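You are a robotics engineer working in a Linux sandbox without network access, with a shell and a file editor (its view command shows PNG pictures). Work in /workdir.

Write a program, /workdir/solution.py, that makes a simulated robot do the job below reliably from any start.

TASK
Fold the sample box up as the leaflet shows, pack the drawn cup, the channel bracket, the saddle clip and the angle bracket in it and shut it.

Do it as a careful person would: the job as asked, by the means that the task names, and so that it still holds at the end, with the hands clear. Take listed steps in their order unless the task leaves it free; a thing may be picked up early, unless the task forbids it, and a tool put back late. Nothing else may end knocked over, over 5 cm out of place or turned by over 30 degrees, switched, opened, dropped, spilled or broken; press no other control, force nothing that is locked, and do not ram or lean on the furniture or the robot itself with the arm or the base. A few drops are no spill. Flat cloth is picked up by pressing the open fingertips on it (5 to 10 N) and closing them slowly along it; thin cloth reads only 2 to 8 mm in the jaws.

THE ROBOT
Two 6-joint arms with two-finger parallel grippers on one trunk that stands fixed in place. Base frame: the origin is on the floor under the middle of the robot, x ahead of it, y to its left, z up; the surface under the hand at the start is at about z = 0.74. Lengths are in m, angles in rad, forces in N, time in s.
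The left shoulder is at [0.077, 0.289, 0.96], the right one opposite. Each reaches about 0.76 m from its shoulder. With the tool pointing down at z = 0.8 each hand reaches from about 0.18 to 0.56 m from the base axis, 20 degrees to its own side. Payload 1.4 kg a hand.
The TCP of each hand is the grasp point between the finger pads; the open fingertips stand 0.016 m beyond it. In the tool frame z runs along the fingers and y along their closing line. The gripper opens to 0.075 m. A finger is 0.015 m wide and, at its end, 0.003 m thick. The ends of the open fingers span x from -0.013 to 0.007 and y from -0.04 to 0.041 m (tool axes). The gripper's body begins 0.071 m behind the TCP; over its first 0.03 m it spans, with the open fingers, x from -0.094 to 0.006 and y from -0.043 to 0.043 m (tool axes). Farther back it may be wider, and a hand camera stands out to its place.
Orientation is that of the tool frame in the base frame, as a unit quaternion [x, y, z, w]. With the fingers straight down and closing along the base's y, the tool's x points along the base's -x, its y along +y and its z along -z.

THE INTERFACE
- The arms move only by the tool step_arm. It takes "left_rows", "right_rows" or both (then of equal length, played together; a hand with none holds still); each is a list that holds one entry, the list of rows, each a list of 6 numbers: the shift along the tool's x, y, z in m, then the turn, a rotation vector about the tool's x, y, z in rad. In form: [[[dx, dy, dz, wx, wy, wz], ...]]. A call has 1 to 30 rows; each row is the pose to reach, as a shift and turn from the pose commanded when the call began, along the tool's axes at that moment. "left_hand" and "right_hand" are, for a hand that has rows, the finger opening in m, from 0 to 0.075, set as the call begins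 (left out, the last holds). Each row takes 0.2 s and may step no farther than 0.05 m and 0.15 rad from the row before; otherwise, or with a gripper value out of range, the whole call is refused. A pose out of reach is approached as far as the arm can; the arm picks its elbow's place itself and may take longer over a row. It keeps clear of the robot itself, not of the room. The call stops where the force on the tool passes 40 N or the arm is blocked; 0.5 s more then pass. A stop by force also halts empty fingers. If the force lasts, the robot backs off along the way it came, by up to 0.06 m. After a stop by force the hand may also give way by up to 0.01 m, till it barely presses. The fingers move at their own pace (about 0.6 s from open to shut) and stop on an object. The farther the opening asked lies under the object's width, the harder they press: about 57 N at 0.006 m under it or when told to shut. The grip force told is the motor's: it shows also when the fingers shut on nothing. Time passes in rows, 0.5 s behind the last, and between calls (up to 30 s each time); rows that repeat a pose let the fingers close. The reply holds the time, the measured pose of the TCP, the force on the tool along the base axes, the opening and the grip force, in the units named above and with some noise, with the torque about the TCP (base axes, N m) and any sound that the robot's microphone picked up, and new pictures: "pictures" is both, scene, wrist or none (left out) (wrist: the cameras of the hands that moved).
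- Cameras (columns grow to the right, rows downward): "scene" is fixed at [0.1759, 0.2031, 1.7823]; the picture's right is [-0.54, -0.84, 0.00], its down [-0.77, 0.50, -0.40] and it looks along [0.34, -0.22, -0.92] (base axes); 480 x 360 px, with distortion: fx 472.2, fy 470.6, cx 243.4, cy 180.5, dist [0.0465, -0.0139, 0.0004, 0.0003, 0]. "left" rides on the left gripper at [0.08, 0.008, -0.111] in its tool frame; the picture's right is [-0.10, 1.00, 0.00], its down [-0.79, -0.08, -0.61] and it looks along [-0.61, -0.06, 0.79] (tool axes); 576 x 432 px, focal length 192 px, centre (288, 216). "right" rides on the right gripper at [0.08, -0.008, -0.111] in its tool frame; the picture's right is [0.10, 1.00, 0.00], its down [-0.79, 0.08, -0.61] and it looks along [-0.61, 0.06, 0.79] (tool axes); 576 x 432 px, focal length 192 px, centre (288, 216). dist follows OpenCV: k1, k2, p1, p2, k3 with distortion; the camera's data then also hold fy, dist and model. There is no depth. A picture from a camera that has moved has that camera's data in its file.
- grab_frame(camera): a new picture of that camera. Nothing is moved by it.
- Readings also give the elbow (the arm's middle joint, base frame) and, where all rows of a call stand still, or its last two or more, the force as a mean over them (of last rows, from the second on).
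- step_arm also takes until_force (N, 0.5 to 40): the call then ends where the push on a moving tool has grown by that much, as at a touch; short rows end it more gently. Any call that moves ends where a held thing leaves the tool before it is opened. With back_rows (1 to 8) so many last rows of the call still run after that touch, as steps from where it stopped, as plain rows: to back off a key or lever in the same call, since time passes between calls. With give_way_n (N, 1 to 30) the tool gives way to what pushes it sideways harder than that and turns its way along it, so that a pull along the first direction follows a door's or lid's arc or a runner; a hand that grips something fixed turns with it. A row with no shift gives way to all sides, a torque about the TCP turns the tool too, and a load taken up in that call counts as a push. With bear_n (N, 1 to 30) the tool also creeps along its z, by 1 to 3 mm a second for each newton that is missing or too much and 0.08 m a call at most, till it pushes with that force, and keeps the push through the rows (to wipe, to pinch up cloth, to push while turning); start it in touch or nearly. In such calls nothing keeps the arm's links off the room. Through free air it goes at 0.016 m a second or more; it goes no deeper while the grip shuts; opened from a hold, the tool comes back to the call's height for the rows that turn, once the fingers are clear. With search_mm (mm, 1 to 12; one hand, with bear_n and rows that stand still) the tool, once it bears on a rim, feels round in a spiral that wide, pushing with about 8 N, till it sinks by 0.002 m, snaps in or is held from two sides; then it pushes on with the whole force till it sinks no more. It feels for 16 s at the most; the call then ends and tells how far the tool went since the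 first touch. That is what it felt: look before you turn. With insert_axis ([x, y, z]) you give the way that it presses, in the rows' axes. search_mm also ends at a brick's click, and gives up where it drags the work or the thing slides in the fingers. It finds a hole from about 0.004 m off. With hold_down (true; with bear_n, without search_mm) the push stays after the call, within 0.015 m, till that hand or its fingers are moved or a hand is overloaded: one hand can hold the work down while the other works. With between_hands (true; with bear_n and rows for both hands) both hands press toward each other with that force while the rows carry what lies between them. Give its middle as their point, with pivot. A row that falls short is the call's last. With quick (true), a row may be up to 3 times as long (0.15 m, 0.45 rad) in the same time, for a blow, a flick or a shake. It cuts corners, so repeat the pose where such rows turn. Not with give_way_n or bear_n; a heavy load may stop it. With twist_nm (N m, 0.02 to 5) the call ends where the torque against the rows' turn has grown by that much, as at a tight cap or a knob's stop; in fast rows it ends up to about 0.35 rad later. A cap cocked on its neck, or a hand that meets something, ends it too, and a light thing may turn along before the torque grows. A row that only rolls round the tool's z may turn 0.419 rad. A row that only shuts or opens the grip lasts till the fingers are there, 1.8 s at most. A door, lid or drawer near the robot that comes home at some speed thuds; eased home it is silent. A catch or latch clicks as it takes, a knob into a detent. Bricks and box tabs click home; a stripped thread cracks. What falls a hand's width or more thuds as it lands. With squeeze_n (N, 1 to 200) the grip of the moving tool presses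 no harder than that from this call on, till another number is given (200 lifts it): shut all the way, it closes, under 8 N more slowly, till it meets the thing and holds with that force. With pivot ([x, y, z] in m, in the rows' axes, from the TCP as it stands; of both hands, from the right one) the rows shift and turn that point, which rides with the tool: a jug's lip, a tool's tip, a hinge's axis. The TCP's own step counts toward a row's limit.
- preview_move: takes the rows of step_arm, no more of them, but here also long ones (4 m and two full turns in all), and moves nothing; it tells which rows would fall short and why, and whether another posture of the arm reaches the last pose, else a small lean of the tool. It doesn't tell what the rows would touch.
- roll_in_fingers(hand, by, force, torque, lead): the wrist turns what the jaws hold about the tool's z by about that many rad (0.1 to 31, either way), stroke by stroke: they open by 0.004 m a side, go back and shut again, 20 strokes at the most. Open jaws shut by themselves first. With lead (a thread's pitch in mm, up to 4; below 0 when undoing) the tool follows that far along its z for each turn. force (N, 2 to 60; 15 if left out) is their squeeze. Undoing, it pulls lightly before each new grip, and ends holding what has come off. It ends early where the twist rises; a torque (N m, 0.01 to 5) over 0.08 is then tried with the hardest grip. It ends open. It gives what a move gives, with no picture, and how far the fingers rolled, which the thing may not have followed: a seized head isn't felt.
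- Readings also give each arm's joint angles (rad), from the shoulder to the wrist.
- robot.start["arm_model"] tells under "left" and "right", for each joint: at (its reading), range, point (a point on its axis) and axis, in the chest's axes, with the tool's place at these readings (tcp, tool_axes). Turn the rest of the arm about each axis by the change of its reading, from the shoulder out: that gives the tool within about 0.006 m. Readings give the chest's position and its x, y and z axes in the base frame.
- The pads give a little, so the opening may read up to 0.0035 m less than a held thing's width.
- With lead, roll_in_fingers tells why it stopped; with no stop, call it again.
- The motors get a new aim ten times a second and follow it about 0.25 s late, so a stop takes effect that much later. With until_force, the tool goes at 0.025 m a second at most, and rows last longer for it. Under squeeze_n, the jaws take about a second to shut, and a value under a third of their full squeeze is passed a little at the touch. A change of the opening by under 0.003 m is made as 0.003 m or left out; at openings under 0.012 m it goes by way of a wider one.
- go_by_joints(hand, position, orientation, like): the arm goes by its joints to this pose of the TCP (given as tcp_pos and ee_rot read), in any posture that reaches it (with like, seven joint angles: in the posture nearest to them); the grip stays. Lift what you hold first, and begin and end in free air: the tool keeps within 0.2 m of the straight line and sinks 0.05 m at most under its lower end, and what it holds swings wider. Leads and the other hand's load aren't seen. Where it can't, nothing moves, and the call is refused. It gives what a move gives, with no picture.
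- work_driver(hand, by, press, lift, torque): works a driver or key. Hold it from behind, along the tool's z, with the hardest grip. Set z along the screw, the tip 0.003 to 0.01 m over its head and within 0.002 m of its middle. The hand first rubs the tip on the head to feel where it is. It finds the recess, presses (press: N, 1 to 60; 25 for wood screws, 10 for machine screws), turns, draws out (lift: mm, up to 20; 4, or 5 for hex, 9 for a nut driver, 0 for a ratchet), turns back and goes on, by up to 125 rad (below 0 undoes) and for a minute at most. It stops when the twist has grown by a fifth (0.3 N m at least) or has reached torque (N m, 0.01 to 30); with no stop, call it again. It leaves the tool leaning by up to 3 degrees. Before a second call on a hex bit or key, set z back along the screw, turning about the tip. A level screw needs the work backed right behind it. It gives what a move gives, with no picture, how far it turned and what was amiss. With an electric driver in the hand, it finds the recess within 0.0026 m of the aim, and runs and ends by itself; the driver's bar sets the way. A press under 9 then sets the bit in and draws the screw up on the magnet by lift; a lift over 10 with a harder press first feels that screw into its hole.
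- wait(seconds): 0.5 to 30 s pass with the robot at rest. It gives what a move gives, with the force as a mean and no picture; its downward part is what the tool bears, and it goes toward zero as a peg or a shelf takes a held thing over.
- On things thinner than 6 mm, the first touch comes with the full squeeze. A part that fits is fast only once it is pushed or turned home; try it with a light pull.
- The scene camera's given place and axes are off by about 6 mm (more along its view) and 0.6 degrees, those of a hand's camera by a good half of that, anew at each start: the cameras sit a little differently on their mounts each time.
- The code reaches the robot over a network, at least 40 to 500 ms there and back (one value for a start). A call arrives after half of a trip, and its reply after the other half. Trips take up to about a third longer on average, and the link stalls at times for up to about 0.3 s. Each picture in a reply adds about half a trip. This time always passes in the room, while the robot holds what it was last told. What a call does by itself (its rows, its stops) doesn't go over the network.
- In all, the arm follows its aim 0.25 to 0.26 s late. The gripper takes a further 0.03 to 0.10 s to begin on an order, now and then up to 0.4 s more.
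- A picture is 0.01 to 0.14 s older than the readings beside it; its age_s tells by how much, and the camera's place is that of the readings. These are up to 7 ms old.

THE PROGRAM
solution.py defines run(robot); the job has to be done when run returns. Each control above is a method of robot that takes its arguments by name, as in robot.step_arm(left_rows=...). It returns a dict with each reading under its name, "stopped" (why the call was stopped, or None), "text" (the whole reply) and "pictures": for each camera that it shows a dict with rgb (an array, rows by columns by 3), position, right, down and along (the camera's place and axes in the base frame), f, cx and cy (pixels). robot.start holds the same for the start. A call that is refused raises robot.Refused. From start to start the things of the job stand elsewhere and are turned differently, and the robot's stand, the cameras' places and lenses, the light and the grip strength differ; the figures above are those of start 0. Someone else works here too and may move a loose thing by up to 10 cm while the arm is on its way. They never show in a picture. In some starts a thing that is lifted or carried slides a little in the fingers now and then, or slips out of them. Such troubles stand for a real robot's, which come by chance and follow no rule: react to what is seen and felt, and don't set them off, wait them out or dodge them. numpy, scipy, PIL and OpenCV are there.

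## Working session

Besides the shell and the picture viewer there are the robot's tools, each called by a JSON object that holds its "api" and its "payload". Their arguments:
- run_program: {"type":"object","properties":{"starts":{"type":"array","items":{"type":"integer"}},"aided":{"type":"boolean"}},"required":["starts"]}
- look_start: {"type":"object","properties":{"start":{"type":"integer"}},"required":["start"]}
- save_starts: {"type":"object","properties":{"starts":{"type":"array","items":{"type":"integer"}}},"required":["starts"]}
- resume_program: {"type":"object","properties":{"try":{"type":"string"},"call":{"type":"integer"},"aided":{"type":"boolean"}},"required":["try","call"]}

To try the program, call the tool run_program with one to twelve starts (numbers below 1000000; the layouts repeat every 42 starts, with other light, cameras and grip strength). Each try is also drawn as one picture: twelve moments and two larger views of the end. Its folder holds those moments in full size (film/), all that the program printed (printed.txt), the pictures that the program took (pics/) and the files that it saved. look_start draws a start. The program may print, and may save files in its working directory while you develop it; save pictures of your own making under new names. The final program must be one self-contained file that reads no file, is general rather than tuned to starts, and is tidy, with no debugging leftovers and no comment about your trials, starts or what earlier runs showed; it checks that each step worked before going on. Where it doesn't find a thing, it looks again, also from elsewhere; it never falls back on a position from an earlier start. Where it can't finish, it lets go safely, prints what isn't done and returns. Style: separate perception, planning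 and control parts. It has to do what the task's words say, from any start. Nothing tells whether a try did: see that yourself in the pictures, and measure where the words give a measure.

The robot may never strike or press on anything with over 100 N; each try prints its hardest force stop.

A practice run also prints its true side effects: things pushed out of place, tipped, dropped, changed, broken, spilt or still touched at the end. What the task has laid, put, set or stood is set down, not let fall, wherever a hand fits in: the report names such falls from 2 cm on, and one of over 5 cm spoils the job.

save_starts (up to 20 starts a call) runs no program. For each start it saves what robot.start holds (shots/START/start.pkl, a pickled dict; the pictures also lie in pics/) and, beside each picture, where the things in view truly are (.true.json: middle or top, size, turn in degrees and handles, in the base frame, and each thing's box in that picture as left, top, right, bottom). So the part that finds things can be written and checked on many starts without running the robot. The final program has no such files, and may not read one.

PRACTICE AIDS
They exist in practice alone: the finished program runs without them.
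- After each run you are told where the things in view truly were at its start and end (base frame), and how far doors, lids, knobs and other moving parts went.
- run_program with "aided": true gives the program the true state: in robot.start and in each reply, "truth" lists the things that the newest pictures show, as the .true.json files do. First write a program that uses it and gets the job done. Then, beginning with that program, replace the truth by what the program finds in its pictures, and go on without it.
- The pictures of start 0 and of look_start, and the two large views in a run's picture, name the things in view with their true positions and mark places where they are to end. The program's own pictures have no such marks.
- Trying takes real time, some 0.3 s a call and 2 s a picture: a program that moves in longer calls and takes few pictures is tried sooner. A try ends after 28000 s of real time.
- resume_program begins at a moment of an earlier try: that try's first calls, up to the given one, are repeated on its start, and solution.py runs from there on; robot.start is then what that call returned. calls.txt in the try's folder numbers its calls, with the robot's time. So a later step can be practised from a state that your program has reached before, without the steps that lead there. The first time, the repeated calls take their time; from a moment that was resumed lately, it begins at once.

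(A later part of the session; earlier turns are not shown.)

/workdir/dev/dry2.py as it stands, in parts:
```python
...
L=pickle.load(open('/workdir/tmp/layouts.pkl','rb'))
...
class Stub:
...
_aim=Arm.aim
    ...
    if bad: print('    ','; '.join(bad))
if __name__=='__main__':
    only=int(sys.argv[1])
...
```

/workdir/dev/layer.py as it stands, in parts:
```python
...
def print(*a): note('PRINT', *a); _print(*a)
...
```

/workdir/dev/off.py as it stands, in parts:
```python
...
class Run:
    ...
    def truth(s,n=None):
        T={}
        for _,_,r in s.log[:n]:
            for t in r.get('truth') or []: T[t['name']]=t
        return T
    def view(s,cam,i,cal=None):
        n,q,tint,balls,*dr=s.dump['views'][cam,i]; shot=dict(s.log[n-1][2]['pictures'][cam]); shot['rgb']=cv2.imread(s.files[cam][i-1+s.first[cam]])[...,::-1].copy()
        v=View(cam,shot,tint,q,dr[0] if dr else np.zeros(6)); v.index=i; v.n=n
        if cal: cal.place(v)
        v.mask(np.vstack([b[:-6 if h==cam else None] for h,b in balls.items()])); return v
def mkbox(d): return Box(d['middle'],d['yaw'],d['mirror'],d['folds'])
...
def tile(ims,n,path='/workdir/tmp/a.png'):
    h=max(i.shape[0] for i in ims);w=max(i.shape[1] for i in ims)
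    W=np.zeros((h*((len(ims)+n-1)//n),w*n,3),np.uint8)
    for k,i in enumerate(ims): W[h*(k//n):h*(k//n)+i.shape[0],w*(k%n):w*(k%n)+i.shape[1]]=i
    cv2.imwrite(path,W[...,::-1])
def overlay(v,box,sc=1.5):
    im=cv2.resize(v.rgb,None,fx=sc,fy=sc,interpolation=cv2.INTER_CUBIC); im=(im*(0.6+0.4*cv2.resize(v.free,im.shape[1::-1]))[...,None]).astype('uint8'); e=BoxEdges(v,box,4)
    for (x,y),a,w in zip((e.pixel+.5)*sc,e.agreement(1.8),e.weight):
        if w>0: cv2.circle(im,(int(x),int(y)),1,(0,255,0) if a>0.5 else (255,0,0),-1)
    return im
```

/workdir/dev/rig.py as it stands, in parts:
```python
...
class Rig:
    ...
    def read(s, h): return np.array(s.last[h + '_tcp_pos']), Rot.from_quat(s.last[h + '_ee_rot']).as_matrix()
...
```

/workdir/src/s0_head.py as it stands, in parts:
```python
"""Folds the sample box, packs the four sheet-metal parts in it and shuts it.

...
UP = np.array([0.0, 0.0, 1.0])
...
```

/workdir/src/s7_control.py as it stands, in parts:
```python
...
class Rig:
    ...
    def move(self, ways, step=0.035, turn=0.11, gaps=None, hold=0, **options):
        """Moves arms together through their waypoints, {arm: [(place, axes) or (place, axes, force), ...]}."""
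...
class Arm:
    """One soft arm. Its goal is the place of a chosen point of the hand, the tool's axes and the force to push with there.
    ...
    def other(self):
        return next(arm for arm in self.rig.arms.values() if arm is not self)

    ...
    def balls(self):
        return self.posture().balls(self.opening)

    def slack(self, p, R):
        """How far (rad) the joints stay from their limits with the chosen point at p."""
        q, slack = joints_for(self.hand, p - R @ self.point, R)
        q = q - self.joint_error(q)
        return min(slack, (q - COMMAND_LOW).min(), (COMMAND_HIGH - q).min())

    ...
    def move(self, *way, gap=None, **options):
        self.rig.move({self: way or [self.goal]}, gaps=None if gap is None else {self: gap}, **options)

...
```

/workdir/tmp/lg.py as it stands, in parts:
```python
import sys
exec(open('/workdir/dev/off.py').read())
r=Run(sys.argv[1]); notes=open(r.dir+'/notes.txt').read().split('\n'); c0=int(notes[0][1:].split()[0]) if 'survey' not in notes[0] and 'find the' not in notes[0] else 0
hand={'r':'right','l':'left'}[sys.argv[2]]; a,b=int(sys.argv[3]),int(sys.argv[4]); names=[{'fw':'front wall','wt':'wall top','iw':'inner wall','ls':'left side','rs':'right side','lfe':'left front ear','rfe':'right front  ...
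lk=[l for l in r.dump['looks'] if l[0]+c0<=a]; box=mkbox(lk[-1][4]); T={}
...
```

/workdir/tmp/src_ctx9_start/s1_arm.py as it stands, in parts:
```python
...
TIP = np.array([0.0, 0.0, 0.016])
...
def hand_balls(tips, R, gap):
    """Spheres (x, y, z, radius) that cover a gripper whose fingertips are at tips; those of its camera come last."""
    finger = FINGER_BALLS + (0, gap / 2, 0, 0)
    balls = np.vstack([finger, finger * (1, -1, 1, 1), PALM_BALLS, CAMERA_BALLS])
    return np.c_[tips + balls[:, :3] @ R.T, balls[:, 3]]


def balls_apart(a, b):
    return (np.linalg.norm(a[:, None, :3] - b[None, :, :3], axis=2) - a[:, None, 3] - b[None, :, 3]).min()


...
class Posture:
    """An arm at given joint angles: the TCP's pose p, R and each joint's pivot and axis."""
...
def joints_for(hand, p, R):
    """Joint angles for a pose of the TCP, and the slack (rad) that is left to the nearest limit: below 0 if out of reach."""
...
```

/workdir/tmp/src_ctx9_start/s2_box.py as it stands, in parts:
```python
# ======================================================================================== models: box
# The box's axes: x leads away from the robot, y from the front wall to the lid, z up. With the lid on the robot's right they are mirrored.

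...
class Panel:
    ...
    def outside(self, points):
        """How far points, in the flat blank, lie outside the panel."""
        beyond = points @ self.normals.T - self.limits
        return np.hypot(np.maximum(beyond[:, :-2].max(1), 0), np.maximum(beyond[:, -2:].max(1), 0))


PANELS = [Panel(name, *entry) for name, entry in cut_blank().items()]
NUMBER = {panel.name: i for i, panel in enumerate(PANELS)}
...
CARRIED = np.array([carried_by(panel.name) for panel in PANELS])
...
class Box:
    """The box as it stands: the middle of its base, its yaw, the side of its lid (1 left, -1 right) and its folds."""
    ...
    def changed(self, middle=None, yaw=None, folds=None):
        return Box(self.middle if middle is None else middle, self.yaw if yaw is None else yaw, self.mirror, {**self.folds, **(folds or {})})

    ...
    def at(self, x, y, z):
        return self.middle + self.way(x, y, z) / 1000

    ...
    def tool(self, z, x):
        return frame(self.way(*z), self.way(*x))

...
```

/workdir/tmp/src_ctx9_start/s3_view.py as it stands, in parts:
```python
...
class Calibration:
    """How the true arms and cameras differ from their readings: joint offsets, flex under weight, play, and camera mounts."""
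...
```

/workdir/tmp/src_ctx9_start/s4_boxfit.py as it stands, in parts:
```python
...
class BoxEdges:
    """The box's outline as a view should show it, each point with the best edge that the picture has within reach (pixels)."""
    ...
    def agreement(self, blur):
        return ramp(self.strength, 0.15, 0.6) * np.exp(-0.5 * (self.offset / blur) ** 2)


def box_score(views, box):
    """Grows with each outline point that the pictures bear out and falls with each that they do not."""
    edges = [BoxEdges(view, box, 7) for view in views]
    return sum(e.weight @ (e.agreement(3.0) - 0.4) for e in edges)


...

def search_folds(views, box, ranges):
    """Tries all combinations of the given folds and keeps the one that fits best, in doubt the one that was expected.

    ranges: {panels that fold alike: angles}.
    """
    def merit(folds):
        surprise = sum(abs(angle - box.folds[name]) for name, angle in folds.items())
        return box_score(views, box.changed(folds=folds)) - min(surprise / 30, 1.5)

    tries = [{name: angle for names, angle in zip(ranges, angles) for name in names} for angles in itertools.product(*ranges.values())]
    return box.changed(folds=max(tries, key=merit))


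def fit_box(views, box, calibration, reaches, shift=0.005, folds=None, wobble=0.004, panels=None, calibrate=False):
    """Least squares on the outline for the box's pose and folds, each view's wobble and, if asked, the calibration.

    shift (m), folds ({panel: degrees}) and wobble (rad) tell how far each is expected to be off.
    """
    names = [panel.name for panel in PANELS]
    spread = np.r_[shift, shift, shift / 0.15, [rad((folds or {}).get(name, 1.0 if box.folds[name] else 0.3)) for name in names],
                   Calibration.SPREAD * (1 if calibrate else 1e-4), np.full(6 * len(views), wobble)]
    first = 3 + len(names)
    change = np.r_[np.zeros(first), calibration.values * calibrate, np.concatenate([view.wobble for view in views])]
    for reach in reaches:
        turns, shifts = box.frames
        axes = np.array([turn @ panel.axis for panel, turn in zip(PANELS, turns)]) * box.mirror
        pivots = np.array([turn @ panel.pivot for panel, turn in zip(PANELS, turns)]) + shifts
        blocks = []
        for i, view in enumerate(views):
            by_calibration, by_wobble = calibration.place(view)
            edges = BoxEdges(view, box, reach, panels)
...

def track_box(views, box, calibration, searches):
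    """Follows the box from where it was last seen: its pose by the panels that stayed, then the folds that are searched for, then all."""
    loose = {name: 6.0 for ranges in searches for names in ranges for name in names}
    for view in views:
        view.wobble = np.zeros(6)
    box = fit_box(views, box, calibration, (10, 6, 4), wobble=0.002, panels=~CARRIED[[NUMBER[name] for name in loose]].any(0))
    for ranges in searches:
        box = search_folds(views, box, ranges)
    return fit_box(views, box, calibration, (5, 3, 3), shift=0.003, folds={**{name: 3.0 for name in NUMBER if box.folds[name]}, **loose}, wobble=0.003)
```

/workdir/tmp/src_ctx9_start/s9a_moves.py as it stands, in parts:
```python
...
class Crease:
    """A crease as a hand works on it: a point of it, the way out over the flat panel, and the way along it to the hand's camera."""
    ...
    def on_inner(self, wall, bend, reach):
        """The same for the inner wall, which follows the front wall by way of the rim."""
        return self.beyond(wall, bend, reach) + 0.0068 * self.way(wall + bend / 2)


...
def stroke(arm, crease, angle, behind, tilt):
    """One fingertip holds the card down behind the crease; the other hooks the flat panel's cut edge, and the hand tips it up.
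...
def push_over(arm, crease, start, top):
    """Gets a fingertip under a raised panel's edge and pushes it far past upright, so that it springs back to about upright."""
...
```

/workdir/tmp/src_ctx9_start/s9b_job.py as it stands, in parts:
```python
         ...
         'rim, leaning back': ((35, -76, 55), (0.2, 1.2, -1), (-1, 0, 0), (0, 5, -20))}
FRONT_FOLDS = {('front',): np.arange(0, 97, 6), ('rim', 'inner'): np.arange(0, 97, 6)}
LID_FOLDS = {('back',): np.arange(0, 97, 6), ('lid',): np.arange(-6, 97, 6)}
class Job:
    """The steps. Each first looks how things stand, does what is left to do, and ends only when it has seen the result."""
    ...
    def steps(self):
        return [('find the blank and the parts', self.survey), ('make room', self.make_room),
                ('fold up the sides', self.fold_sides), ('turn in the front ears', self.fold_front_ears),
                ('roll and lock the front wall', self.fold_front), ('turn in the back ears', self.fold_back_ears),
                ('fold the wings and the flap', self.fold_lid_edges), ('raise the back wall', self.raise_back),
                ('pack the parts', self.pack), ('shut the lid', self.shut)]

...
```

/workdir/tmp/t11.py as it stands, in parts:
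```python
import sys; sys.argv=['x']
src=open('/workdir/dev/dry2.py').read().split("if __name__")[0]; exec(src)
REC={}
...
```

```bash
cd /workdir; cat > dev/reg.py <<'P'
"""offline regression of Job.look's first view: python3 dev/reg.py key runs..."""
import sys
exec(open('/workdir/dev/off.py').read())
def true_name(n, mirror):
    n = {'front': 'front wall', 'rim': 'wall top', 'inner': 'inner wall', 'back': 'back wall', 'flap': 'lid flap'}.get(n, n).replace('wing', 'lid wing')
    return 'sample box ' + n.replace('near', 'left' if mirror > 0 else 'right').replace('far', 'right' if mirror > 0 else 'left')
def cases(key, runs):
    for name in runs:
        r=Run(name); cal=Calibration(); cal.values[:]=r.dump['cal']; last=None
        for n,seen,before,searches,after in r.dump.get('looks',[]):
            loose=[x for s in searches for ns in s for x in ns]
            if not any(key in x for x in loose) or (key=='front' and 'front' not in loose): continue
            T=r.truth(n); true={x:T[true_name(x,before['mirror'])]['now'] for x in before['folds'] if true_name(x,before['mirror']) in T}
            sig=tuple(round(true[x]/3) for x in loose)+tuple(round(before['folds'][x]) for x in loose)
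            if sig==last: continue
            last=sig
            yield name,seen[0],r.view(*seen[0],cal),cal,mkbox(before),searches,mkbox(after),true,loose
if __name__=='__main__':
    for name,tag,v,cal,before,searches,after,true,loose in cases(sys.argv[1],sys.argv[2:]):
        t0=time.time(); b=track_box([v],before,cal,searches); I=lambda f:'/'.join('%d'%round(f[x]) for x in loose)
        tb=fit_box([v],b.changed(folds=true),cal,(5,3,3),shift=0.003,folds={x:0.5 for x in true},wobble=0.003)
        print(name[4:],tag[0][0]+str(tag[1]),'exp',I(before.folds),'was',I(after.folds),'now',I(b.folds),'true',I(true),'score %.0f true %.0f'%(box_score([v],b),box_score([v],tb)),'%.1fs'%(time.time()-t0))
P
python3 dev/reg.py front 054 055 056_start0 056_start13 056_start8 056_start40 | head -40
```

```text
 r15 exp 0/0/0 was 0/-1/0 now 0/-1/0 true 0/0/0 score 51 true 58 1.3s
 r16 exp 15/8/12 was 12/9/10 now 12/9/10 true 13/1/15 score 45 true 58 1.4s
 r17 exp 52/30/20 was 54/22/21 now 54/22/21 true 52/33/16 score 55 true 54 1.5s
 r18 exp 89/88/88 was 54/59/55 now 54/59/55 true 53/50/63 score 53 true 56 1.7s
 r20 exp 85/88/88 was 52/37/43 now 52/37/43 true 52/51/64 score 43 true 58 1.5s
 r1 exp 0/0/0 was 0/0/0 now 0/0/0 true 0/0/0 score 50 true 58 1.3s
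 r2 exp 15/8/12 was 14/9/10 now 14/9/10 true 14/1/18 score 54 true 59 1.5s
 r3 exp 52/30/20 was 54/23/22 now 54/23/22 true 52/32/19 score 51 true 56 2.3s
 r4 exp 89/88/88 was 84/82/85 now 84/82/85 true 90/76/102 score 59 true 62 1.9s
 r5 exp 90/90/90 was 88/93/90 now 88/93/90 true 90/81/98 score 61 true 61 1.5s
start0 r27 exp 0/0/0 was 1/1/2 now 1/1/2 true 0/0/0 score 54 true 55 1.5s
start0 r28 exp 15/8/12 was 14/7/8 now 14/7/8 true 15/1/13 score 48 true 55 1.8s
start0 r29 exp 52/30/20 was 51/37/41 now 51/37/41 true 52/39/13 score 40 true 58 2.0s
start0 r30 exp 89/88/88 was 25/36/35 now 25/36/35 true 52/19/12 score 48 true 52 1.5s
start0 r31 exp 52/30/20 was 53/33/33 now 53/33/33 true 52/50/13 score 62 true 62 1.7s
start0 r32 exp 90/88/88 was 52/43/44 now 52/43/44 true 52/56/24 score 58 true 58 1.6s
start13 l29 exp 0/0/0 was 0/1/2 now 0/1/2 true 0/0/0 score 40 true 51 1.5s
start13 l30 exp 15/8/12 was 14/6/6 now 14/6/6 true 14/1/14 score 38 true 49 1.6s
start13 l31 exp 52/30/20 was 55/22/21 now 55/22/21 true 52/36/14 score 43 true 47 2.2s
start13 l32 exp 89/88/88 was 50/45/57 now 50/45/57 true 52/54/51 score 53 true 50 1.6s
start13 l33 exp 90/88/88 was 51/46/59 now 51/46/59 true 52/54/51 score 58 true 52 1.6s
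start8 l30 exp 0/0/0 was 0/1/1 now 0/1/1 true 0/0/0 score 45 true 61 1.3s
start8 l31 exp 15/8/12 was 13/7/7 now 13/7/7 true 13/4/13 score 45 true 60 1.3s
start8 l32 exp 52/30/20 was 53/34/34 now 53/34/34 true 52/50/14 score 56 true 61 1.4s
start8 l33 exp 90/88/88 was 54/38/47 now 54/38/47 true 52/57/25 score 54 true 57 1.4s
start40 r29 exp 0/0/0 was 0/-1/0 now 0/-1/0 true 0/0/0 score 58 true 62 1.6s
start40 r30 exp 15/8/12 was 14/6/6 now 14/6/6 true 14/1/14 score 59 true 61 1.4s
start40 r31 exp 52/30/20 was 19/35/35 now 38/22/22 true 54/1/14 score 15 true 60 2.1s
start40 r32 exp 52/30/20 was 0/71/78 now 0/71/78 true 58/1/14 score 33 true 61 1.8s
start40 r33 exp 15/8/12 was 45/6/6 now 45/6/6 true 45/1/13 score 59 true 58 1.5s
start40 r34 exp 52/30/20 was 0/73/78 now 0/73/78 true 58/1/14 score 47 true 60 1.8s
start40 r35 exp 15/8/12 was 44/7/8 now 44/7/8 true 45/1/13 score 58 true 58 1.5s
start40 r36 exp 52/30/20 was -1/75/78 now -1/75/78 true 58/1/14 score 47 true 59 1.9s
start40 r37 exp 15/8/12 was 45/6/6 now 45/6/6 true 45/1/13 score 58 true 59 1.9s
start40 r38 exp 49/28/18 was -1/73/78 now -1/73/78 true 57/1/14 score 46 true 59 1.6s
start40 r39 exp 15/8/12 was 45/6/6 now 45/6/6 true 45/1/13 score 58 true 57 1.2s
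start40 r40 exp 52/30/20 was 0/74/79 now 0/74/79 true 58/1/14 score 62 true 60 1.4s
start40 r41 exp 15/8/12 was 44/7/8 now 44/7/8 true 45/1/13 score 55 true 55 1.3s
start40 r42 exp 52/30/20 was -1/72/78 now -1/72/78 true 58/1/14 score 46 true 58 1.6s
start40 r43 exp 15/8/12 was 45/6/6 now 45/6/6 true 45/1/13 score 61 true 58 1.7s
```

```bash
cd /workdir; python3 - <<'P'
s=open('src/s4_boxfit.py').read()
s=s.replace('''def box_score(views, box):
    """Grows with each outline point that the pictures bear out and falls with each that they do not."""
    edges = [BoxEdges(view, box, 7) for view in views]
    return sum(e.weight @ (e.agreement(3.0) - 0.4) for e in edges)
''','''def box_score(views, box, blur=2.0):
    """Grows with each outline point that the pictures bear out, to within blur (pixels), and falls with each that they do not."""
    edges = [BoxEdges(view, box, 2.4 * blur) for view in views]
    return sum(e.weight @ (e.agreement(blur) - 0.4) for e in edges)
''')
a=s.index('def search_folds('); b=s.index('def fit_box(')
s=s[:a]+s[b:]
a=s.index('def track_box(')
s=s[:a]+'''def search_folds(views, box, calibration, ranges):
    """Tries all combinations of the given folds, refines the best few and keeps the one that fits best, in doubt the expected one.

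    ranges: {panels that fold alike: angles}.
    """
    loose = {name: 6.0 for names in ranges for name in names}

    def merit(guess, blur):
        surprise = sum(abs(guess.folds[name] - box.folds[name]) for name in loose)
        return box_score(views, guess, blur) - min(surprise / 30, 1.5)

    guesses = [box.changed(folds={name: angle for names, angle in zip(ranges, angles) for name in names}) for angles in itertools.product(*ranges.values())]
    guesses = sorted(guesses, key=lambda guess: merit(guess, 4.0))[-2 - 3 * len(ranges):] + [box]
    fits = [fit_box(views, guess, calibration, (8, 5, 3), shift=1e-4, folds=loose, wobble=None) for guess in guesses]
    return max(fits, key=lambda fit: merit(fit, 2.0))


def track_box(views, box, calibration, searches):
    """Follows the box from where it was last seen: its pose by the panels that stayed, then the folds that are searched for, then all."""
    loose = {name: 6.0 for ranges in searches for names in ranges for name in names}
    for view in views:
        view.wobble = np.zeros(6)
    box = fit_box(views, box, calibration, (10, 6, 4), wobble=0.002, panels=~CARRIED[[NUMBER[name] for name in loose]].any(0))
    for ranges in searches:
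        box = search_folds(views, box, calibration, ranges)
    return fit_box(views, box, calibration, (5, 4, 3, 3), shift=0.003, folds={**{name: 3.0 for name in NUMBER if box.folds[name]}, **loose}, wobble=0.003)
'''
s=s.replace("np.full(6 * len(views), wobble)]","np.full(6 * len(views), wobble or 1e-6)]")
s=s.replace("np.concatenate([view.wobble for view in views])]","np.concatenate([view.wobble * bool(wobble) for view in views])]")
s=s.replace("shift (m), folds ({panel: degrees}) and wobble (rad) tell how far each is expected to be off.","shift (m), folds ({panel: degrees}) and wobble (rad; None leaves it as it is) tell how far each is expected to be off.")
open('src/s4_boxfit.py','w').write(s)
P
python3 dev/reg.py front 054 055 056_start0 056_start13 056_start8 056_start40 | head -34
```

```text
 r15 exp 0/0/0 was 0/-1/0 now 0/-1/0 true 0/0/0 score 39 true 53 1.7s
 r16 exp 15/8/12 was 12/9/10 now 13/6/11 true 13/1/15 score 36 true 53 1.8s
 r17 exp 52/30/20 was 54/22/21 now 53/28/16 true 52/33/16 score 42 true 52 2.0s
 r18 exp 89/88/88 was 54/59/55 now 51/48/62 true 53/50/63 score 55 true 55 2.0s
 r20 exp 85/88/88 was 52/37/43 now 53/61/53 true 52/51/64 score 45 true 58 2.0s
 r1 exp 0/0/0 was 0/0/0 now 0/0/0 true 0/0/0 score 38 true 54 2.4s
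 r2 exp 15/8/12 was 14/9/10 now 14/6/12 true 14/1/18 score 46 true 54 2.3s
 r3 exp 52/30/20 was 54/23/22 now 53/29/17 true 52/32/19 score 37 true 54 2.2s
 r4 exp 89/88/88 was 84/82/85 now 88/92/88 true 90/76/102 score 58 true 61 1.7s
 r5 exp 90/90/90 was 88/93/90 now 88/99/94 true 90/81/98 score 45 true 59 2.0s
start0 r27 exp 0/0/0 was 1/1/2 now 1/1/2 true 0/0/0 score 49 true 51 2.0s
start0 r28 exp 15/8/12 was 14/7/8 now 14/6/8 true 15/1/13 score 42 true 53 2.0s
start0 r29 exp 52/30/20 was 51/37/41 now 53/32/19 true 52/39/13 score 48 true 57 2.2s
start0 r30 exp 89/88/88 was 25/36/35 now 53/14/13 true 52/19/12 score 52 true 51 2.3s
start0 r31 exp 52/30/20 was 53/33/33 now 53/34/32 true 52/50/13 score 57 true 64 2.2s
start0 r32 exp 90/88/88 was 52/43/44 now 52/40/46 true 52/56/24 score 55 true 57 2.3s
start13 l29 exp 0/0/0 was 0/1/2 now -1/2/3 true 0/0/0 score 24 true 48 1.7s
start13 l30 exp 15/8/12 was 14/6/6 now 14/5/5 true 14/1/14 score 27 true 46 1.6s
start13 l31 exp 52/30/20 was 55/22/21 now 54/29/16 true 52/36/14 score 29 true 43 2.0s
start13 l32 exp 89/88/88 was 50/45/57 now 51/46/60 true 52/54/51 score 46 true 49 2.2s
start13 l33 exp 90/88/88 was 51/46/59 now 52/47/60 true 52/54/51 score 48 true 51 1.7s
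start8 l30 exp 0/0/0 was 0/1/1 now 0/0/2 true 0/0/0 score 29 true 58 1.7s
start8 l31 exp 15/8/12 was 13/7/7 now 13/7/7 true 13/4/13 score 28 true 56 1.8s
start8 l32 exp 52/30/20 was 53/34/34 now 53/34/34 true 52/50/14 score 47 true 59 1.8s
start8 l33 exp 90/88/88 was 54/38/47 now 54/42/45 true 52/57/25 score 57 true 55 1.9s
start40 r29 exp 0/0/0 was 0/-1/0 now 0/-2/-1 true 0/0/0 score 49 true 58 2.2s
start40 r30 exp 15/8/12 was 14/6/6 now 14/4/10 true 14/1/14 score 51 true 56 2.1s
start40 r31 exp 52/30/20 was 19/35/35 now 53/8/9 true 54/1/14 score 23 true 58 2.6s
start40 r32 exp 52/30/20 was 0/71/78 now 0/68/84 true 58/1/14 score 19 true 60 2.7s
start40 r33 exp 15/8/12 was 45/6/6 now 45/5/7 true 45/1/13 score 54 true 57 2.4s
start40 r34 exp 52/30/20 was 0/73/78 now 1/71/83 true 58/1/14 score 57 true 59 2.9s
start40 r35 exp 15/8/12 was 44/7/8 now 45/6/8 true 45/1/13 score 54 true 57 2.1s
start40 r36 exp 52/30/20 was -1/75/78 now -1/73/80 true 58/1/14 score 41 true 59 2.1s
start40 r37 exp 15/8/12 was 45/6/6 now 45/6/8 true 45/1/13 score 54 true 59 2.3s
```

```bash
cd /workdir; cat > tmp/r1.py <<'P'
import sys
sys.argv=['x']; __name__='x'
exec(open('/workdir/dev/reg.py').read())
ims=[]
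for run,want in (('056_start13',29),('056_start40',32)):
  for name,tag,v,cal,before,searches,after,true,loose in cases('front',[run]):
    if tag[1]!=want: continue
    b=track_box([v],before,cal,searches); print({k:(round(a),round(true.get(k,0))) for k,a in b.folds.items() if abs(a)>2},v.wobble*1000,b.middle*1000); ims.append(overlay(v,b,1.3)); print(box_score([v],b))
    tb=fit_box([v],b.changed(folds=true),cal,(5,3,3),shift=0.003,folds={x:0.5 for x in true},wobble=0.003); print(v.wobble*1000,tb.middle*1000); ims.append(overlay(v,tb,1.3)); print(box_score([v],tb))
tile(ims,2)
P
python3 tmp/r1.py
```

```text
{'rim': (2, 0), 'inner': (3, 0), 'near side': (85, 84), 'near front ear': (87, 88), 'far side': (89, 86), 'far front ear': (83, 83), 'far back ear': (-6, -7)} [-0.11 -0.32 -0.7  -0.75  0.07  0.09] [381.95  48.11 740.  ]
48.97395599175031
[ 0.18 -2.53 -2.05 -1.92 -1.61 -0.18] [383.24  47.67 740.  ]
47.62750643051708
{'rim': (68, 1), 'inner': (84, 14), 'near side': (71, 67), 'near front ear': (84, 87), 'near back ear': (-2, -3), 'far side': (77, 74), 'far front ear': (81, 85), 'far back ear': (-18, -15)} [ 0.38  1.3   1.65  0.83 -0.38 -0.26] [387.37 -55.4  740.  ]
41.83412182028694
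[ 0.45 -2.64 -0.55  1.47 -0.36 -0.42] [390.44 -54.34 740.  ]
59.77485977303611
```

View /workdir/tmp/a.png

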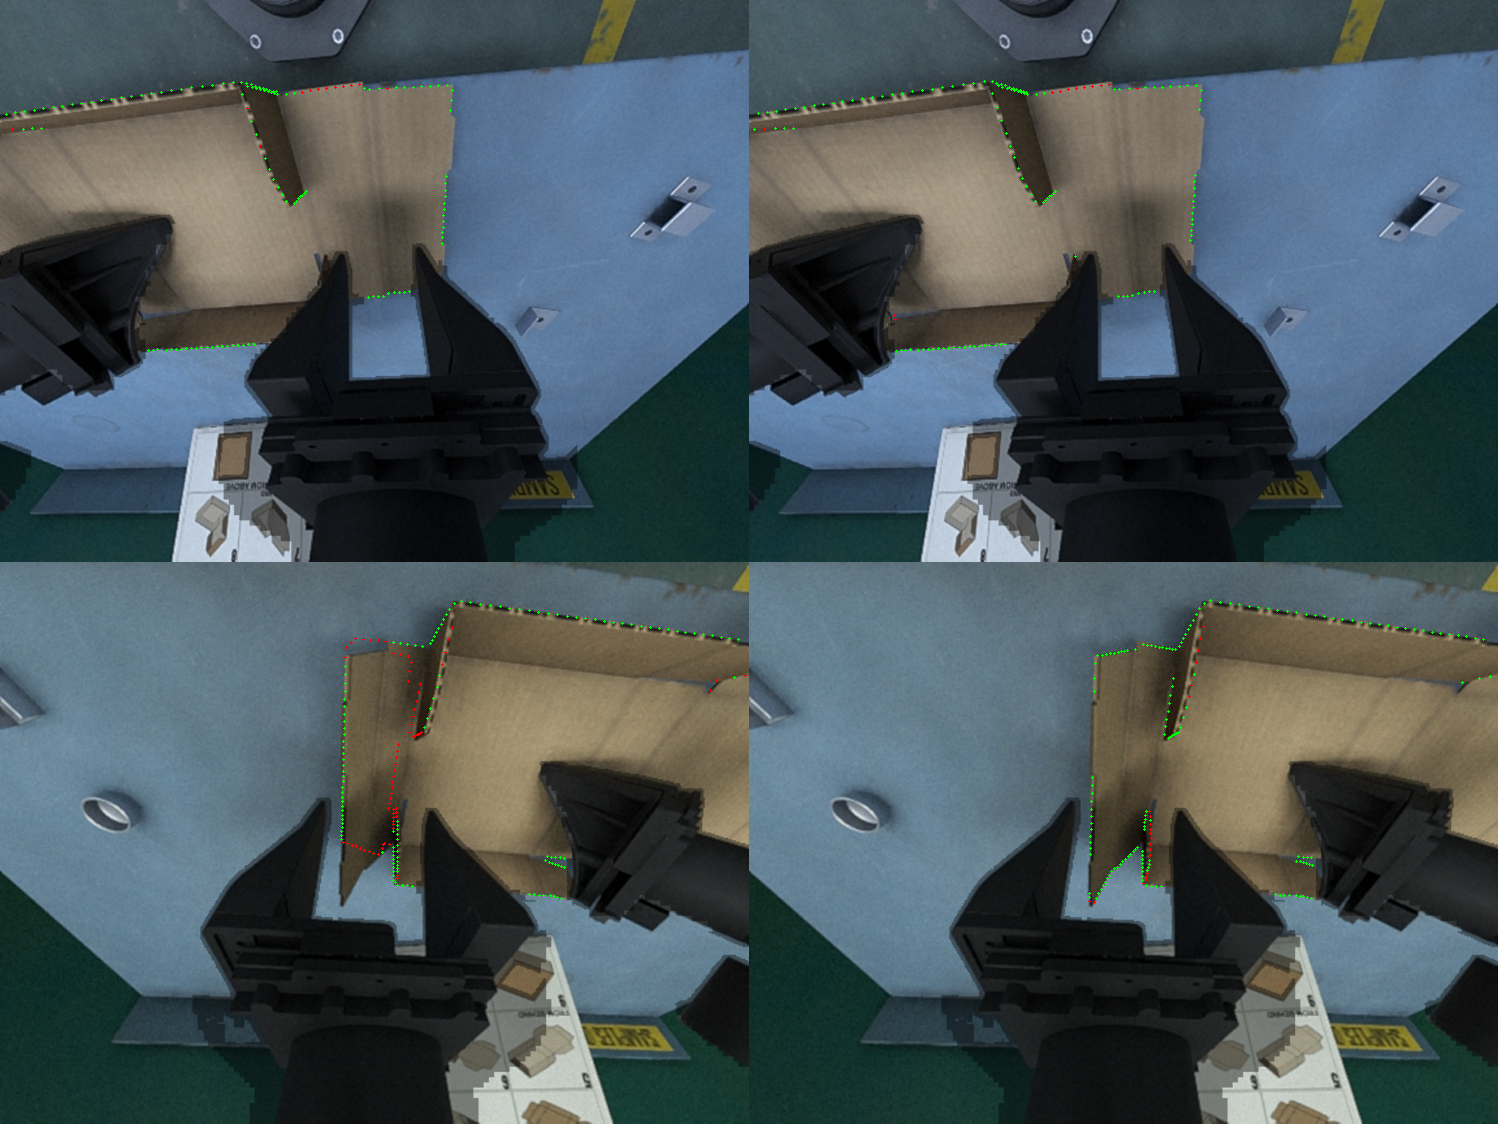

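```bash
cd /workdir; python3 - <<'P'
s=open('dev/reg.py').read()
s=s.replace("t0=time.time(); b=track_box([v],before,cal,searches);","searches=[FRONT_FOLDS] if 'front' in loose else searches; t0=time.time(); b=track_box([v],before,cal,searches); sc=box_score([v],b);").replace("%(box_score([v],b),","%(sc,")
s=s.replace("def true_name","exec([l for l in open('/workdir/src/s9b_job.py') if l.startswith('FRONT_FOLDS')][0])\ndef true_name")
open('dev/reg.py','w').write(s)
s=open('src/s9b_job.py').read()
s=s.replace("FRONT_FOLDS = {('front',): np.arange(0, 97, 6), ('rim', 'inner'): np.arange(0, 97, 6)}","FRONT_FOLDS = {('front',): np.r_[0:70:3, 78, 84, 90], ('rim', 'inner'): np.r_[0:70:3.7, 80, 90]}")
open('src/s9b_job.py','w').write(s)
P
python3 dev/reg.py front 054 055 056_start0 056_start13 056_start8 056_start40 | head -34
```

```text
 r15 exp 0/0/0 was 0/-1/0 now 0/-1/0 true 0/0/0 score 56 true 53 2.9s
 r16 exp 15/8/12 was 12/9/10 now 13/6/11 true 13/1/15 score 56 true 53 3.7s
 r17 exp 52/30/20 was 54/22/21 now 53/28/16 true 52/33/16 score 58 true 52 4.1s
 r18 exp 89/88/88 was 54/59/55 now 51/48/62 true 53/50/63 score 61 true 55 4.2s
 r20 exp 85/88/88 was 52/37/43 now 51/45/47 true 52/51/64 score 63 true 58 3.9s
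 r1 exp 0/0/0 was 0/0/0 now 0/-1/0 true 0/0/0 score 56 true 54 2.7s
 r2 exp 15/8/12 was 14/9/10 now 14/6/12 true 14/1/18 score 57 true 54 3.0s
 r3 exp 52/30/20 was 54/23/22 now 53/29/17 true 52/32/19 score 57 true 54 3.1s
 r4 exp 89/88/88 was 84/82/85 now 88/92/88 true 90/76/102 score 59 true 61 3.5s
 r5 exp 90/90/90 was 88/93/90 now 88/96/91 true 90/81/98 score 61 true 59 3.3s
start0 r27 exp 0/0/0 was 1/1/2 now 1/1/2 true 0/0/0 score 54 true 51 3.1s
start0 r28 exp 15/8/12 was 14/7/8 now 14/6/8 true 15/1/13 score 54 true 53 2.6s
start0 r29 exp 52/30/20 was 51/37/41 now 53/32/19 true 52/39/13 score 59 true 57 3.1s
start0 r30 exp 89/88/88 was 25/36/35 now 52/16/14 true 52/19/12 score 53 true 51 3.1s
start0 r31 exp 52/30/20 was 53/33/33 now 53/34/32 true 52/50/13 score 63 true 64 3.3s
start0 r32 exp 90/88/88 was 52/43/44 now 52/43/44 true 52/56/24 score 58 true 57 3.5s
start13 l29 exp 0/0/0 was 0/1/2 now -1/3/4 true 0/0/0 score 49 true 47 2.8s
start13 l30 exp 15/8/12 was 14/6/6 now 14/5/5 true 14/1/14 score 47 true 46 2.6s
start13 l31 exp 52/30/20 was 55/22/21 now 54/29/16 true 52/36/14 score 50 true 43 2.9s
start13 l32 exp 89/88/88 was 50/45/57 now 51/46/60 true 52/54/51 score 56 true 49 3.0s
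start13 l33 exp 90/88/88 was 51/46/59 now 52/47/60 true 52/54/51 score 59 true 51 3.2s
start8 l30 exp 0/0/0 was 0/1/1 now 0/1/2 true 0/0/0 score 60 true 58 3.5s
start8 l31 exp 15/8/12 was 13/7/7 now 13/7/8 true 13/4/13 score 58 true 56 2.8s
start8 l32 exp 52/30/20 was 53/34/34 now 53/34/34 true 52/50/14 score 58 true 59 2.8s
start8 l33 exp 90/88/88 was 54/38/47 now 54/41/46 true 52/57/25 score 66 true 55 3.3s
start40 r29 exp 0/0/0 was 0/-1/0 now 0/-2/-1 true 0/0/0 score 58 true 58 3.1s
start40 r30 exp 15/8/12 was 14/6/6 now 14/6/8 true 14/1/14 score 58 true 56 2.8s
start40 r31 exp 52/30/20 was 19/35/35 now 53/7/9 true 54/1/14 score 25 true 58 3.4s
start40 r32 exp 52/30/20 was 0/71/78 now 18/40/38 true 58/1/14 score 49 true 60 2.9s
start40 r33 exp 15/8/12 was 45/6/6 now 45/5/7 true 45/1/13 score 56 true 57 2.9s
start40 r34 exp 52/30/20 was 0/73/78 now 57/6/9 true 58/1/14 score 59 true 59 3.0s
start40 r35 exp 15/8/12 was 44/7/8 now 45/6/8 true 45/1/13 score 54 true 57 2.7s
start40 r36 exp 52/30/20 was -1/75/78 now 57/6/9 true 58/1/14 score 58 true 59 2.9s
start40 r37 exp 15/8/12 was 45/6/6 now 45/6/7 true 45/1/13 score 56 true 59 3.2s
```

```bash
cd /workdir; python3 - <<'P'
s=open('src/s4_boxfit.py').read()
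a=s.index('    def merit(guess, blur):'); b=s.index('def track_box(')
s=s[:a]+'''    def unlike(one, other):
        return sum(abs(one.folds[name] - other.folds[name]) for name in loose)

    def merit(guess, blur):
        return box_score(views, guess, blur) - min(unlike(guess, box) / 30, 1.5)

    guesses = [box.changed(folds={name: angle for names, angle in zip(ranges, angles) for name in names}) for angles in itertools.product(*ranges.values())]
    best = []
    for guess in sorted(guesses, key=lambda guess: -merit(guess, 4.0)):
        if len(best) < 4 * len(ranges) and all(unlike(guess, other) > 6 * len(loose) for other in best):
            best.append(guess)
    fits = [fit_box(views, guess, calibration, (8, 5, 3), shift=0.002, folds=loose, wobble=None) for guess in [*best, box]]
    return max(fits, key=lambda fit: merit(fit, 2.0))


'''+s[b:]
open('src/s4_boxfit.py','w').write(s)
P
python3 dev/reg.py front 056_start0 056_start40 | head -14 & python3 dev/reg.py side 056_start0 056_start13 056_start8 056_start40 054 > tmp/reg_side.txt; wait; cat tmp/reg_side.txt | cut -c1-120
```

```text
start0 r27 exp 0/0/0 was 1/1/2 now 1/2/3 true 0/0/0 score 54 true 51 2.3s
start0 r28 exp 15/8/12 was 14/7/8 now 15/4/8 true 15/1/13 score 54 true 53 2.2s
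start0 r29 exp 52/30/20 was 51/37/41 now 54/27/23 true 52/39/13 score 59 true 57 2.5s
start0 r30 exp 89/88/88 was 25/36/35 now 52/16/14 true 52/19/12 score 53 true 51 3.5s
start0 r31 exp 52/30/20 was 53/33/33 now 53/34/32 true 52/50/13 score 64 true 64 3.1s
start0 r32 exp 90/88/88 was 52/43/44 now 52/44/44 true 52/56/24 score 59 true 57 2.9s
start40 r29 exp 0/0/0 was 0/-1/0 now 0/-2/-1 true 0/0/0 score 58 true 58 2.6s
start40 r30 exp 15/8/12 was 14/6/6 now 15/4/6 true 14/1/14 score 58 true 56 2.7s
start40 r31 exp 52/30/20 was 19/35/35 now 54/6/9 true 54/1/14 score 25 true 58 2.9s
start40 r32 exp 52/30/20 was 0/71/78 now -4/70/86 true 58/1/14 score 41 true 60 3.4s
start40 r33 exp 15/8/12 was 45/6/6 now 45/6/7 true 45/1/13 score 56 true 57 2.4s
start40 r34 exp 52/30/20 was 0/73/78 now 57/6/9 true 58/1/14 score 59 true 59 3.2s
start40 r35 exp 15/8/12 was 44/7/8 now 44/6/7 true 45/1/13 score 54 true 57 2.6s
start40 r36 exp 52/30/20 was -1/75/78 now 57/6/9 true 58/1/14 score 58 true 59 2.8s
start0 r16 exp 0 was -2 now -2 true 0 score 45 true 45 0.2s
start0 r17 exp 12 was 10 now 10 true 13 score 43 true 43 0.3s
start0 r18 exp 85/0/0 was 83/-7/-2 now 83/-6/-2 true 85/-7/-2 score 41 true 40 0.8s
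start0 r19 exp 0 was -1 now -1 true 0 score 48 true 48 0.2s
start0 r20 exp 10 was 3 now 3 true 0 score 41 true 41 0.3s
start0 r21 exp 12 was 8 now 16 true 11 score 41 true 40 0.2s
start0 r22 exp 85/0/0 was 85/-5/-6 now 86/-5/-6 true 84/-6/-6 score 47 true 45 0.9s
start0 r23 exp 85/-5 was 82/-6 now 81/-5 true 84/-6 score 53 true 50 0.5s
start0 r24 exp 82/88 was 83/89 now 83/89 true 85/88 score 54 true 53 0.6s
start0 r25 exp 87/-8 was 86/-7 now 85/-7 true 85/-7 score 61 true 57 0.8s
start0 r26 exp 86/88 was 87/87 now 87/87 true 85/86 score 65 true 61 0.6s
start13 l18 exp 0 was -3 now -3 true 0 score 42 true 41 0.2s
start13 l19 exp 13 was 10 now 9 true 14 score 42 true 41 0.3s
start13 l20 exp 10 was 9 now 9 true 14 score 41 true 40 0.3s
start13 l21 exp 85/0/0 was 84/-8/-7 now 84/-8/-7 true 86/-9/-7 score 45 true 46 1.2s
start13 l22 exp 0 was 1 now 1 true 0 score 40 true 40 0.3s
start13 l23 exp 12 was 14 now 14 true 14 score 40 true 40 0.3s
start13 l24 exp 85/0/0 was 85/-1/-2 now 85/-1/-1 true 84/-1/-1 score 45 true 44 1.1s
start13 l25 exp 85/-1 was 82/-1 now 82/-1 true 84/-1 score 55 true 53 0.7s
start13 l26 exp 82/88 was 82/89 now 82/89 true 84/88 score 54 true 51 0.7s
start13 l27 exp 88/-10 was 87/-9 now 87/-9 true 86/-9 score 54 true 52 0.8s
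start13 l28 exp 87/88 was 87/86 now 87/86 true 86/83 score 55 true 51 0.7s
start8 l18 exp 0 was -3 now -3 true 0 score 43 true 42 0.2s
start8 l19 exp 13 was 8 now 8 true 14 score 41 true 41 0.3s
start8 l20 exp 12 was 11 now 11 true 20 score 40 true 40 0.3s
start8 l21 exp 85/0/0 was 78/0/-7 now 78/1/-7 true 79/0/-8 score 21 true 24 1.1s
start8 l22 exp 85/0/-7 was 87/-11/-9 now 86/-11/-9 true 87/-12/-10 score 38 true 37 0.8s
start8 l23 exp 0 was -1 now -1 true 0 score 47 true 46 0.2s
start8 l24 exp 12 was 12 now 12 true 15 score 45 true 44 0.3s
start8 l25 exp 85/0/0 was 84/-1/-2 now 84/-1/-2 true 84/-1/-1 score 49 true 47 1.1s
start8 l26 exp 84/-1 was 81/-1 now 81/-1 true 84/-1 score 50 true 46 0.5s
start8 l27 exp 81/88 was 82/89 now 82/89 true 84/87 score 47 true 45 0.6s
start8 l28 exp 89/-13 was 89/-12 now 89/-12 true 87/-12 score 65 true 62 0.5s
start8 l29 exp 89/88 was 89/88 now 89/88 true 87/84 score 64 true 59 0.6s
start40 r16 exp 0 was -2 now -2 true 0 score 34 true 34 0.2s
start40 r17 exp 12 was 9 now 8 true 12 score 33 true 33 0.2s
start40 r18 exp 85/0/0 was 77/1/-16 now 77/1/-16 true 78/0/-17 score 20 true 19 1.0s
start40 r22 exp 0 was 2 now 2 true 0 score 39 true 38 0.3s
start40 r23 exp 12 was 15 now 19 true 15 score 37 true 35 0.3s
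start40 r24 exp 85/0/0 was 84/-4/-3 now 84/-4/-4 true 84/-3/-3 score 49 true 48 1.0s
start40 r25 exp 84/-4 was 80/-3 now 80/-3 true 84/-3 score 40 true 43 0.6s
start40 r26 exp 80/88 was 82/90 now 82/89 true 84/87 score 48 true 42 0.6s
start40 r27 exp 79/0 was 80/0 now 80/0 true 78/0 score 55 true 53 0.7s
start40 r28 exp 80/88 was 81/88 now 81/88 true 78/85 score 60 true 56 0.6s
 r2 exp 0 was -2 now -3 true 0 score 34 true 34 0.2s
 r3 exp 12 was 8 now 7 true 11 score 33 true 33 0.3s
 r4 exp 85/0/0 was 76/0/-9 now 76/0/-9 true 76/0/-8 score 20 true 20 1.2s
 r5 exp 85/0/-9 was 85/-10/-10 now 85/-10/-10 true 86/-11/-10 score 38 true 37 0.8s
 r8 exp 0 was 1 now 1 true 0 score 44 true 44 0.2s
 r9 exp 12 was 19 now 14 true 14 score 38 true 38 0.3s
 r10 exp 85/0/0 was 85/-5/-2 now 85/-5/-5 true 84/-5/-5 score 50 true 48 0.8s
 r11 exp 85/-5 was 80/-5 now 79/-6 true 84/-5 score 39 true 41 0.4s
 r12 exp 80/88 was 82/89 now 82/89 true 84/87 score 50 true 44 0.5s
 r13 exp 89/-11 was 88/-11 now 88/-11 true 86/-11 score 65 true 61 0.5s
 r14 exp 88/88 was 89/83 now 89/83 true 87/83 score 64 true 58 0.7s
```

```bash
cd /workdir; python3 - <<'P'
s=open('src/s4_boxfit.py').read()
a=s.index('def track_box(')
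s=s[:a]+'''def track_box(views, box, calibration, searches):
    """Follows the box from where it was last seen: its pose by the panels that stayed, then the folds that are searched for, then all."""
    loose = {name: 6.0 for ranges in searches for names in ranges for name in names}
    folds = {name: 3.0 for name in NUMBER if box.folds[name]}
    for view in views:
        view.wobble = np.zeros(6)
    box = fit_box(views, box, calibration, (10, 6, 4), folds=folds, wobble=0.002, panels=~CARRIED[[NUMBER[name] for name in loose]].any(0))
    for ranges in searches:
        box = search_folds(views, box, calibration, ranges)
    return fit_box(views, box, calibration, (5, 4, 3, 3), shift=0.003, folds={**folds, **loose}, wobble=0.003)
'''
open('src/s4_boxfit.py','w').write(s)
P
python3 dev/reg.py front 056_start40 056_start13 | head -9 & (python3 dev/reg.py wing 055; python3 dev/reg.py flap 055;  python3 dev/reg.py 'back ear' 055 ) > tmp/reg_side.txt; wait; cat tmp/reg_side.txt | cut -c1-120
```

```text
start40 r29 exp 0/0/0 was 0/-1/0 now 0/-1/0 true 0/0/0 score 59 true 58 2.0s
start40 r30 exp 15/8/12 was 14/6/6 now 15/4/5 true 14/1/14 score 58 true 56 2.1s
start40 r31 exp 52/30/20 was 19/35/35 now 54/6/9 true 54/1/14 score 25 true 58 2.2s
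start40 r32 exp 52/30/20 was 0/71/78 now 57/6/9 true 58/1/14 score 60 true 60 2.8s
start40 r33 exp 15/8/12 was 45/6/6 now 45/6/7 true 45/1/13 score 56 true 57 2.6s
start40 r34 exp 52/30/20 was 0/73/78 now 57/6/9 true 58/1/14 score 59 true 59 2.1s
start40 r35 exp 15/8/12 was 44/7/8 now 45/6/8 true 45/1/13 score 54 true 57 2.1s
start40 r36 exp 52/30/20 was -1/75/78 now 57/6/9 true 58/1/14 score 58 true 59 3.3s
start40 r37 exp 15/8/12 was 45/6/6 now 45/6/7 true 45/1/13 score 57 true 59 2.5s
 l6 exp 0 was -1 now -1 true 0 score 71 true 71 0.4s
 l9 exp 13 was 23 now 23 true 20 score 68 true 68 0.3s
 l10 exp 98 was 97 now 97 true 98 score 80 true 79 0.5s
 l11 exp 14 was 15 now 15 true 15 score 63 true 63 0.3s
 l12 exp 98 was 99 now 99 true 100 score 68 true 67 0.4s
 l7 exp 0 was 2 now 2 true 0 score 87 true 87 0.4s
 l13 exp 21 was 11 now 9 true 18 score 69 true 69 0.2s
 l14 exp 63 was 65 now 65 true 64 score 62 true 61 0.2s
 l2 exp 88/-5 was 87/-4 now 87/-4 true 89/-5 score 82 true 80 0.7s
 l3 exp 87/88 was 87/89 now 87/89 true 89/89 score 80 true 79 0.7s
 l4 exp 89/-11 was 89/-10 now 89/-10 true 89/-10 score 72 true 71 0.7s
 l5 exp 89/88 was 89/79 now 89/79 true 89/79 score 72 true 72 0.7s
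```

```bash
cd /workdir; cat > tmp/h1.py <<'P'
import sys
sys.argv=['x']; __name__='x'
exec(open('/workdir/dev/dry2.py').read())
# working arm postures for the far/near side at the stations
def postures(x0,y0,name,top):
    global J
    J=Job(Stub(L[0]['start'])); J.room.box=Box((x0,y0),0,1); arm=J.front_arm; out=[]
    old=Arm.aim
    def aim(s,p,R,F):
        r=_aim(s,p,R,F); out.append(Posture(s.hand,s.q_goal).balls(0.06)); return r
    c=Crease(J.box,name); arm.move((c.at(-30,0,75),c.tool(0)))
    Arm.aim=aim
    stroke(arm,c,24,16,-3); push_over(arm,c,12,top)
    Arm.aim=old
    return J.box,J.lid_arm,out[::3]
for name,top in (('far side',151),('near side',145)):
  res=[]
  sets=[postures(x0,y0,name,top) for x0,y0 in ((0.385,-0.05),(0.34,-0.05))]
  def merit(x,y,lx,ly,t):
    g=a=s=9
    for box,arm,out in sets:
        p,R=box.at(x,y,3),box.tool((lx,ly,-1),(-1,t,0)); s=min(s,arm.slack(p,R),arm.slack(p+0.04*UP,R))
        if s<0.03: return None
        b=Posture(arm.hand,joints_for(arm.hand,p-R@TIP,R)[0]).balls(0)
        a=min(a,min(balls_apart(b,o) for o in out))
    hb=hand_balls(p,R,0)
    for ang in (90,110,125,135,145,153):
        bb=box.changed(folds={name:ang,'far side':ang if name=='far side' else 88}); 
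        g=min(g,min((panel.outside((hb[:,:3]-sh)@tu)-hb[:,3]).min() for panel,tu,sh in zip(PANELS,*bb.frames) if 'side' in panel.name or 'ear' in panel.name))
    return g*1000,a*1000,s
  print(name,'now',merit(-10,64,0.05,-0.85,0))
  for c in itertools.product((-30,-15,0,15),(50,64,72),(-0.25,0,0.25),(-0.5,-0.7,-0.9),(-0.6,-0.3,0,0.3,0.6)):
    m=merit(*c)
    if m: res.append((min(m[0]*2,m[1]-25,m[2]*200),c,np.round(m,2)))
  for r in sorted(res,key=lambda r:-r[0])[:12]: print(r)
P
time python3 tmp/h1.py
```

```text
far side now (np.float64(-0.30562144805381175), np.float64(53.33642899568539), np.float64(0.8982101344126323))
(np.float64(48.75256427329727), (-30, 72, 0.25, -0.9, -0.6), array([26.38, 73.75,  0.6 ]))
(np.float64(46.1871848543538), (-30, 72, 0.25, -0.9, -0.3), array([26.71, 71.19,  0.62]))
(np.float64(44.59760205747138), (-30, 72, 0.25, -0.9, 0), array([26.54, 69.6 ,  0.63]))
(np.float64(41.00204487404389), (-30, 64, 0.25, -0.9, -0.6), array([22.73, 66.  ,  0.61]))
(np.float64(38.4697058316913), (-30, 64, 0.25, -0.9, -0.3), array([23.09, 63.47,  0.63]))
(np.float64(38.26744181674995), (-30, 72, 0.25, -0.7, -0.6), array([31.21, 63.27,  0.63]))
(np.float64(37.88856469612473), (-15, 72, 0.25, -0.7, -0.6), array([22.86, 62.89,  0.69]))
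(np.float64(37.36485383684641), (-15, 72, 0.25, -0.9, 0), array([18.68, 67.72,  0.69]))
(np.float64(36.9681954439269), (-30, 64, 0.25, -0.9, 0), array([22.93, 61.97,  0.65]))
(np.float64(35.349220791653046), (-30, 72, 0.25, -0.7, -0.3), array([30.13, 60.35,  0.65]))
(np.float64(35.164206248865526), (-15, 72, 0.25, -0.9, -0.3), array([17.58, 70.26,  0.68]))
(np.float64(35.11947632750422), (-15, 72, 0.25, -0.9, -0.6), array([17.56, 73.54,  0.66]))
near side now (np.float64(8.634536507041087), np.float64(55.69083353787044), np.float64(0.8982101344126323))
(np.float64(37.257116700019395), (0, 72, 0.25, -0.9, 0), array([18.63, 64.88,  0.75]))
(np.float64(36.92701886535751), (0, 72, 0.25, -0.9, 0.3), array([22.25, 61.93,  0.76]))
(np.float64(36.708742905675734), (0, 72, 0.25, -0.9, -0.3), array([18.35, 68.96,  0.74]))
(np.float64(36.02383894308753), (0, 72, 0.25, -0.9, -0.6), array([18.01, 69.23,  0.72]))
(np.float64(33.338019806031525), (0, 72, 0.25, -0.7, -0.3), array([23.18, 58.34,  0.77]))
(np.float64(33.1195547198032), (0, 64, 0.25, -0.9, -0.3), array([16.56, 61.35,  0.75]))
(np.float64(32.15135595946065), (0, 64, 0.25, -0.9, 0), array([16.27, 57.15,  0.77]))
(np.float64(32.1360263903915), (0, 64, 0.25, -0.9, -0.6), array([16.07, 61.23,  0.73]))
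(np.float64(30.809914313744773), (15, 72, 0.25, -0.7, 0), array([15.4 , 57.42,  0.86]))
(np.float64(30.42600938672501), (15, 72, 0.25, -0.9, 0.3), array([15.21, 64.38,  0.83]))
(np.float64(30.12298578248498), (15, 72, 0.25, -0.9, 0.6), array([19.55, 55.12,  0.82]))
(np.float64(29.085791444748757), (0, 64, 0.25, -0.9, 0.3), array([19.42, 54.09,  0.78]))
real	0m18.624s
user	0m18.776s
sys	0m0.040s
```

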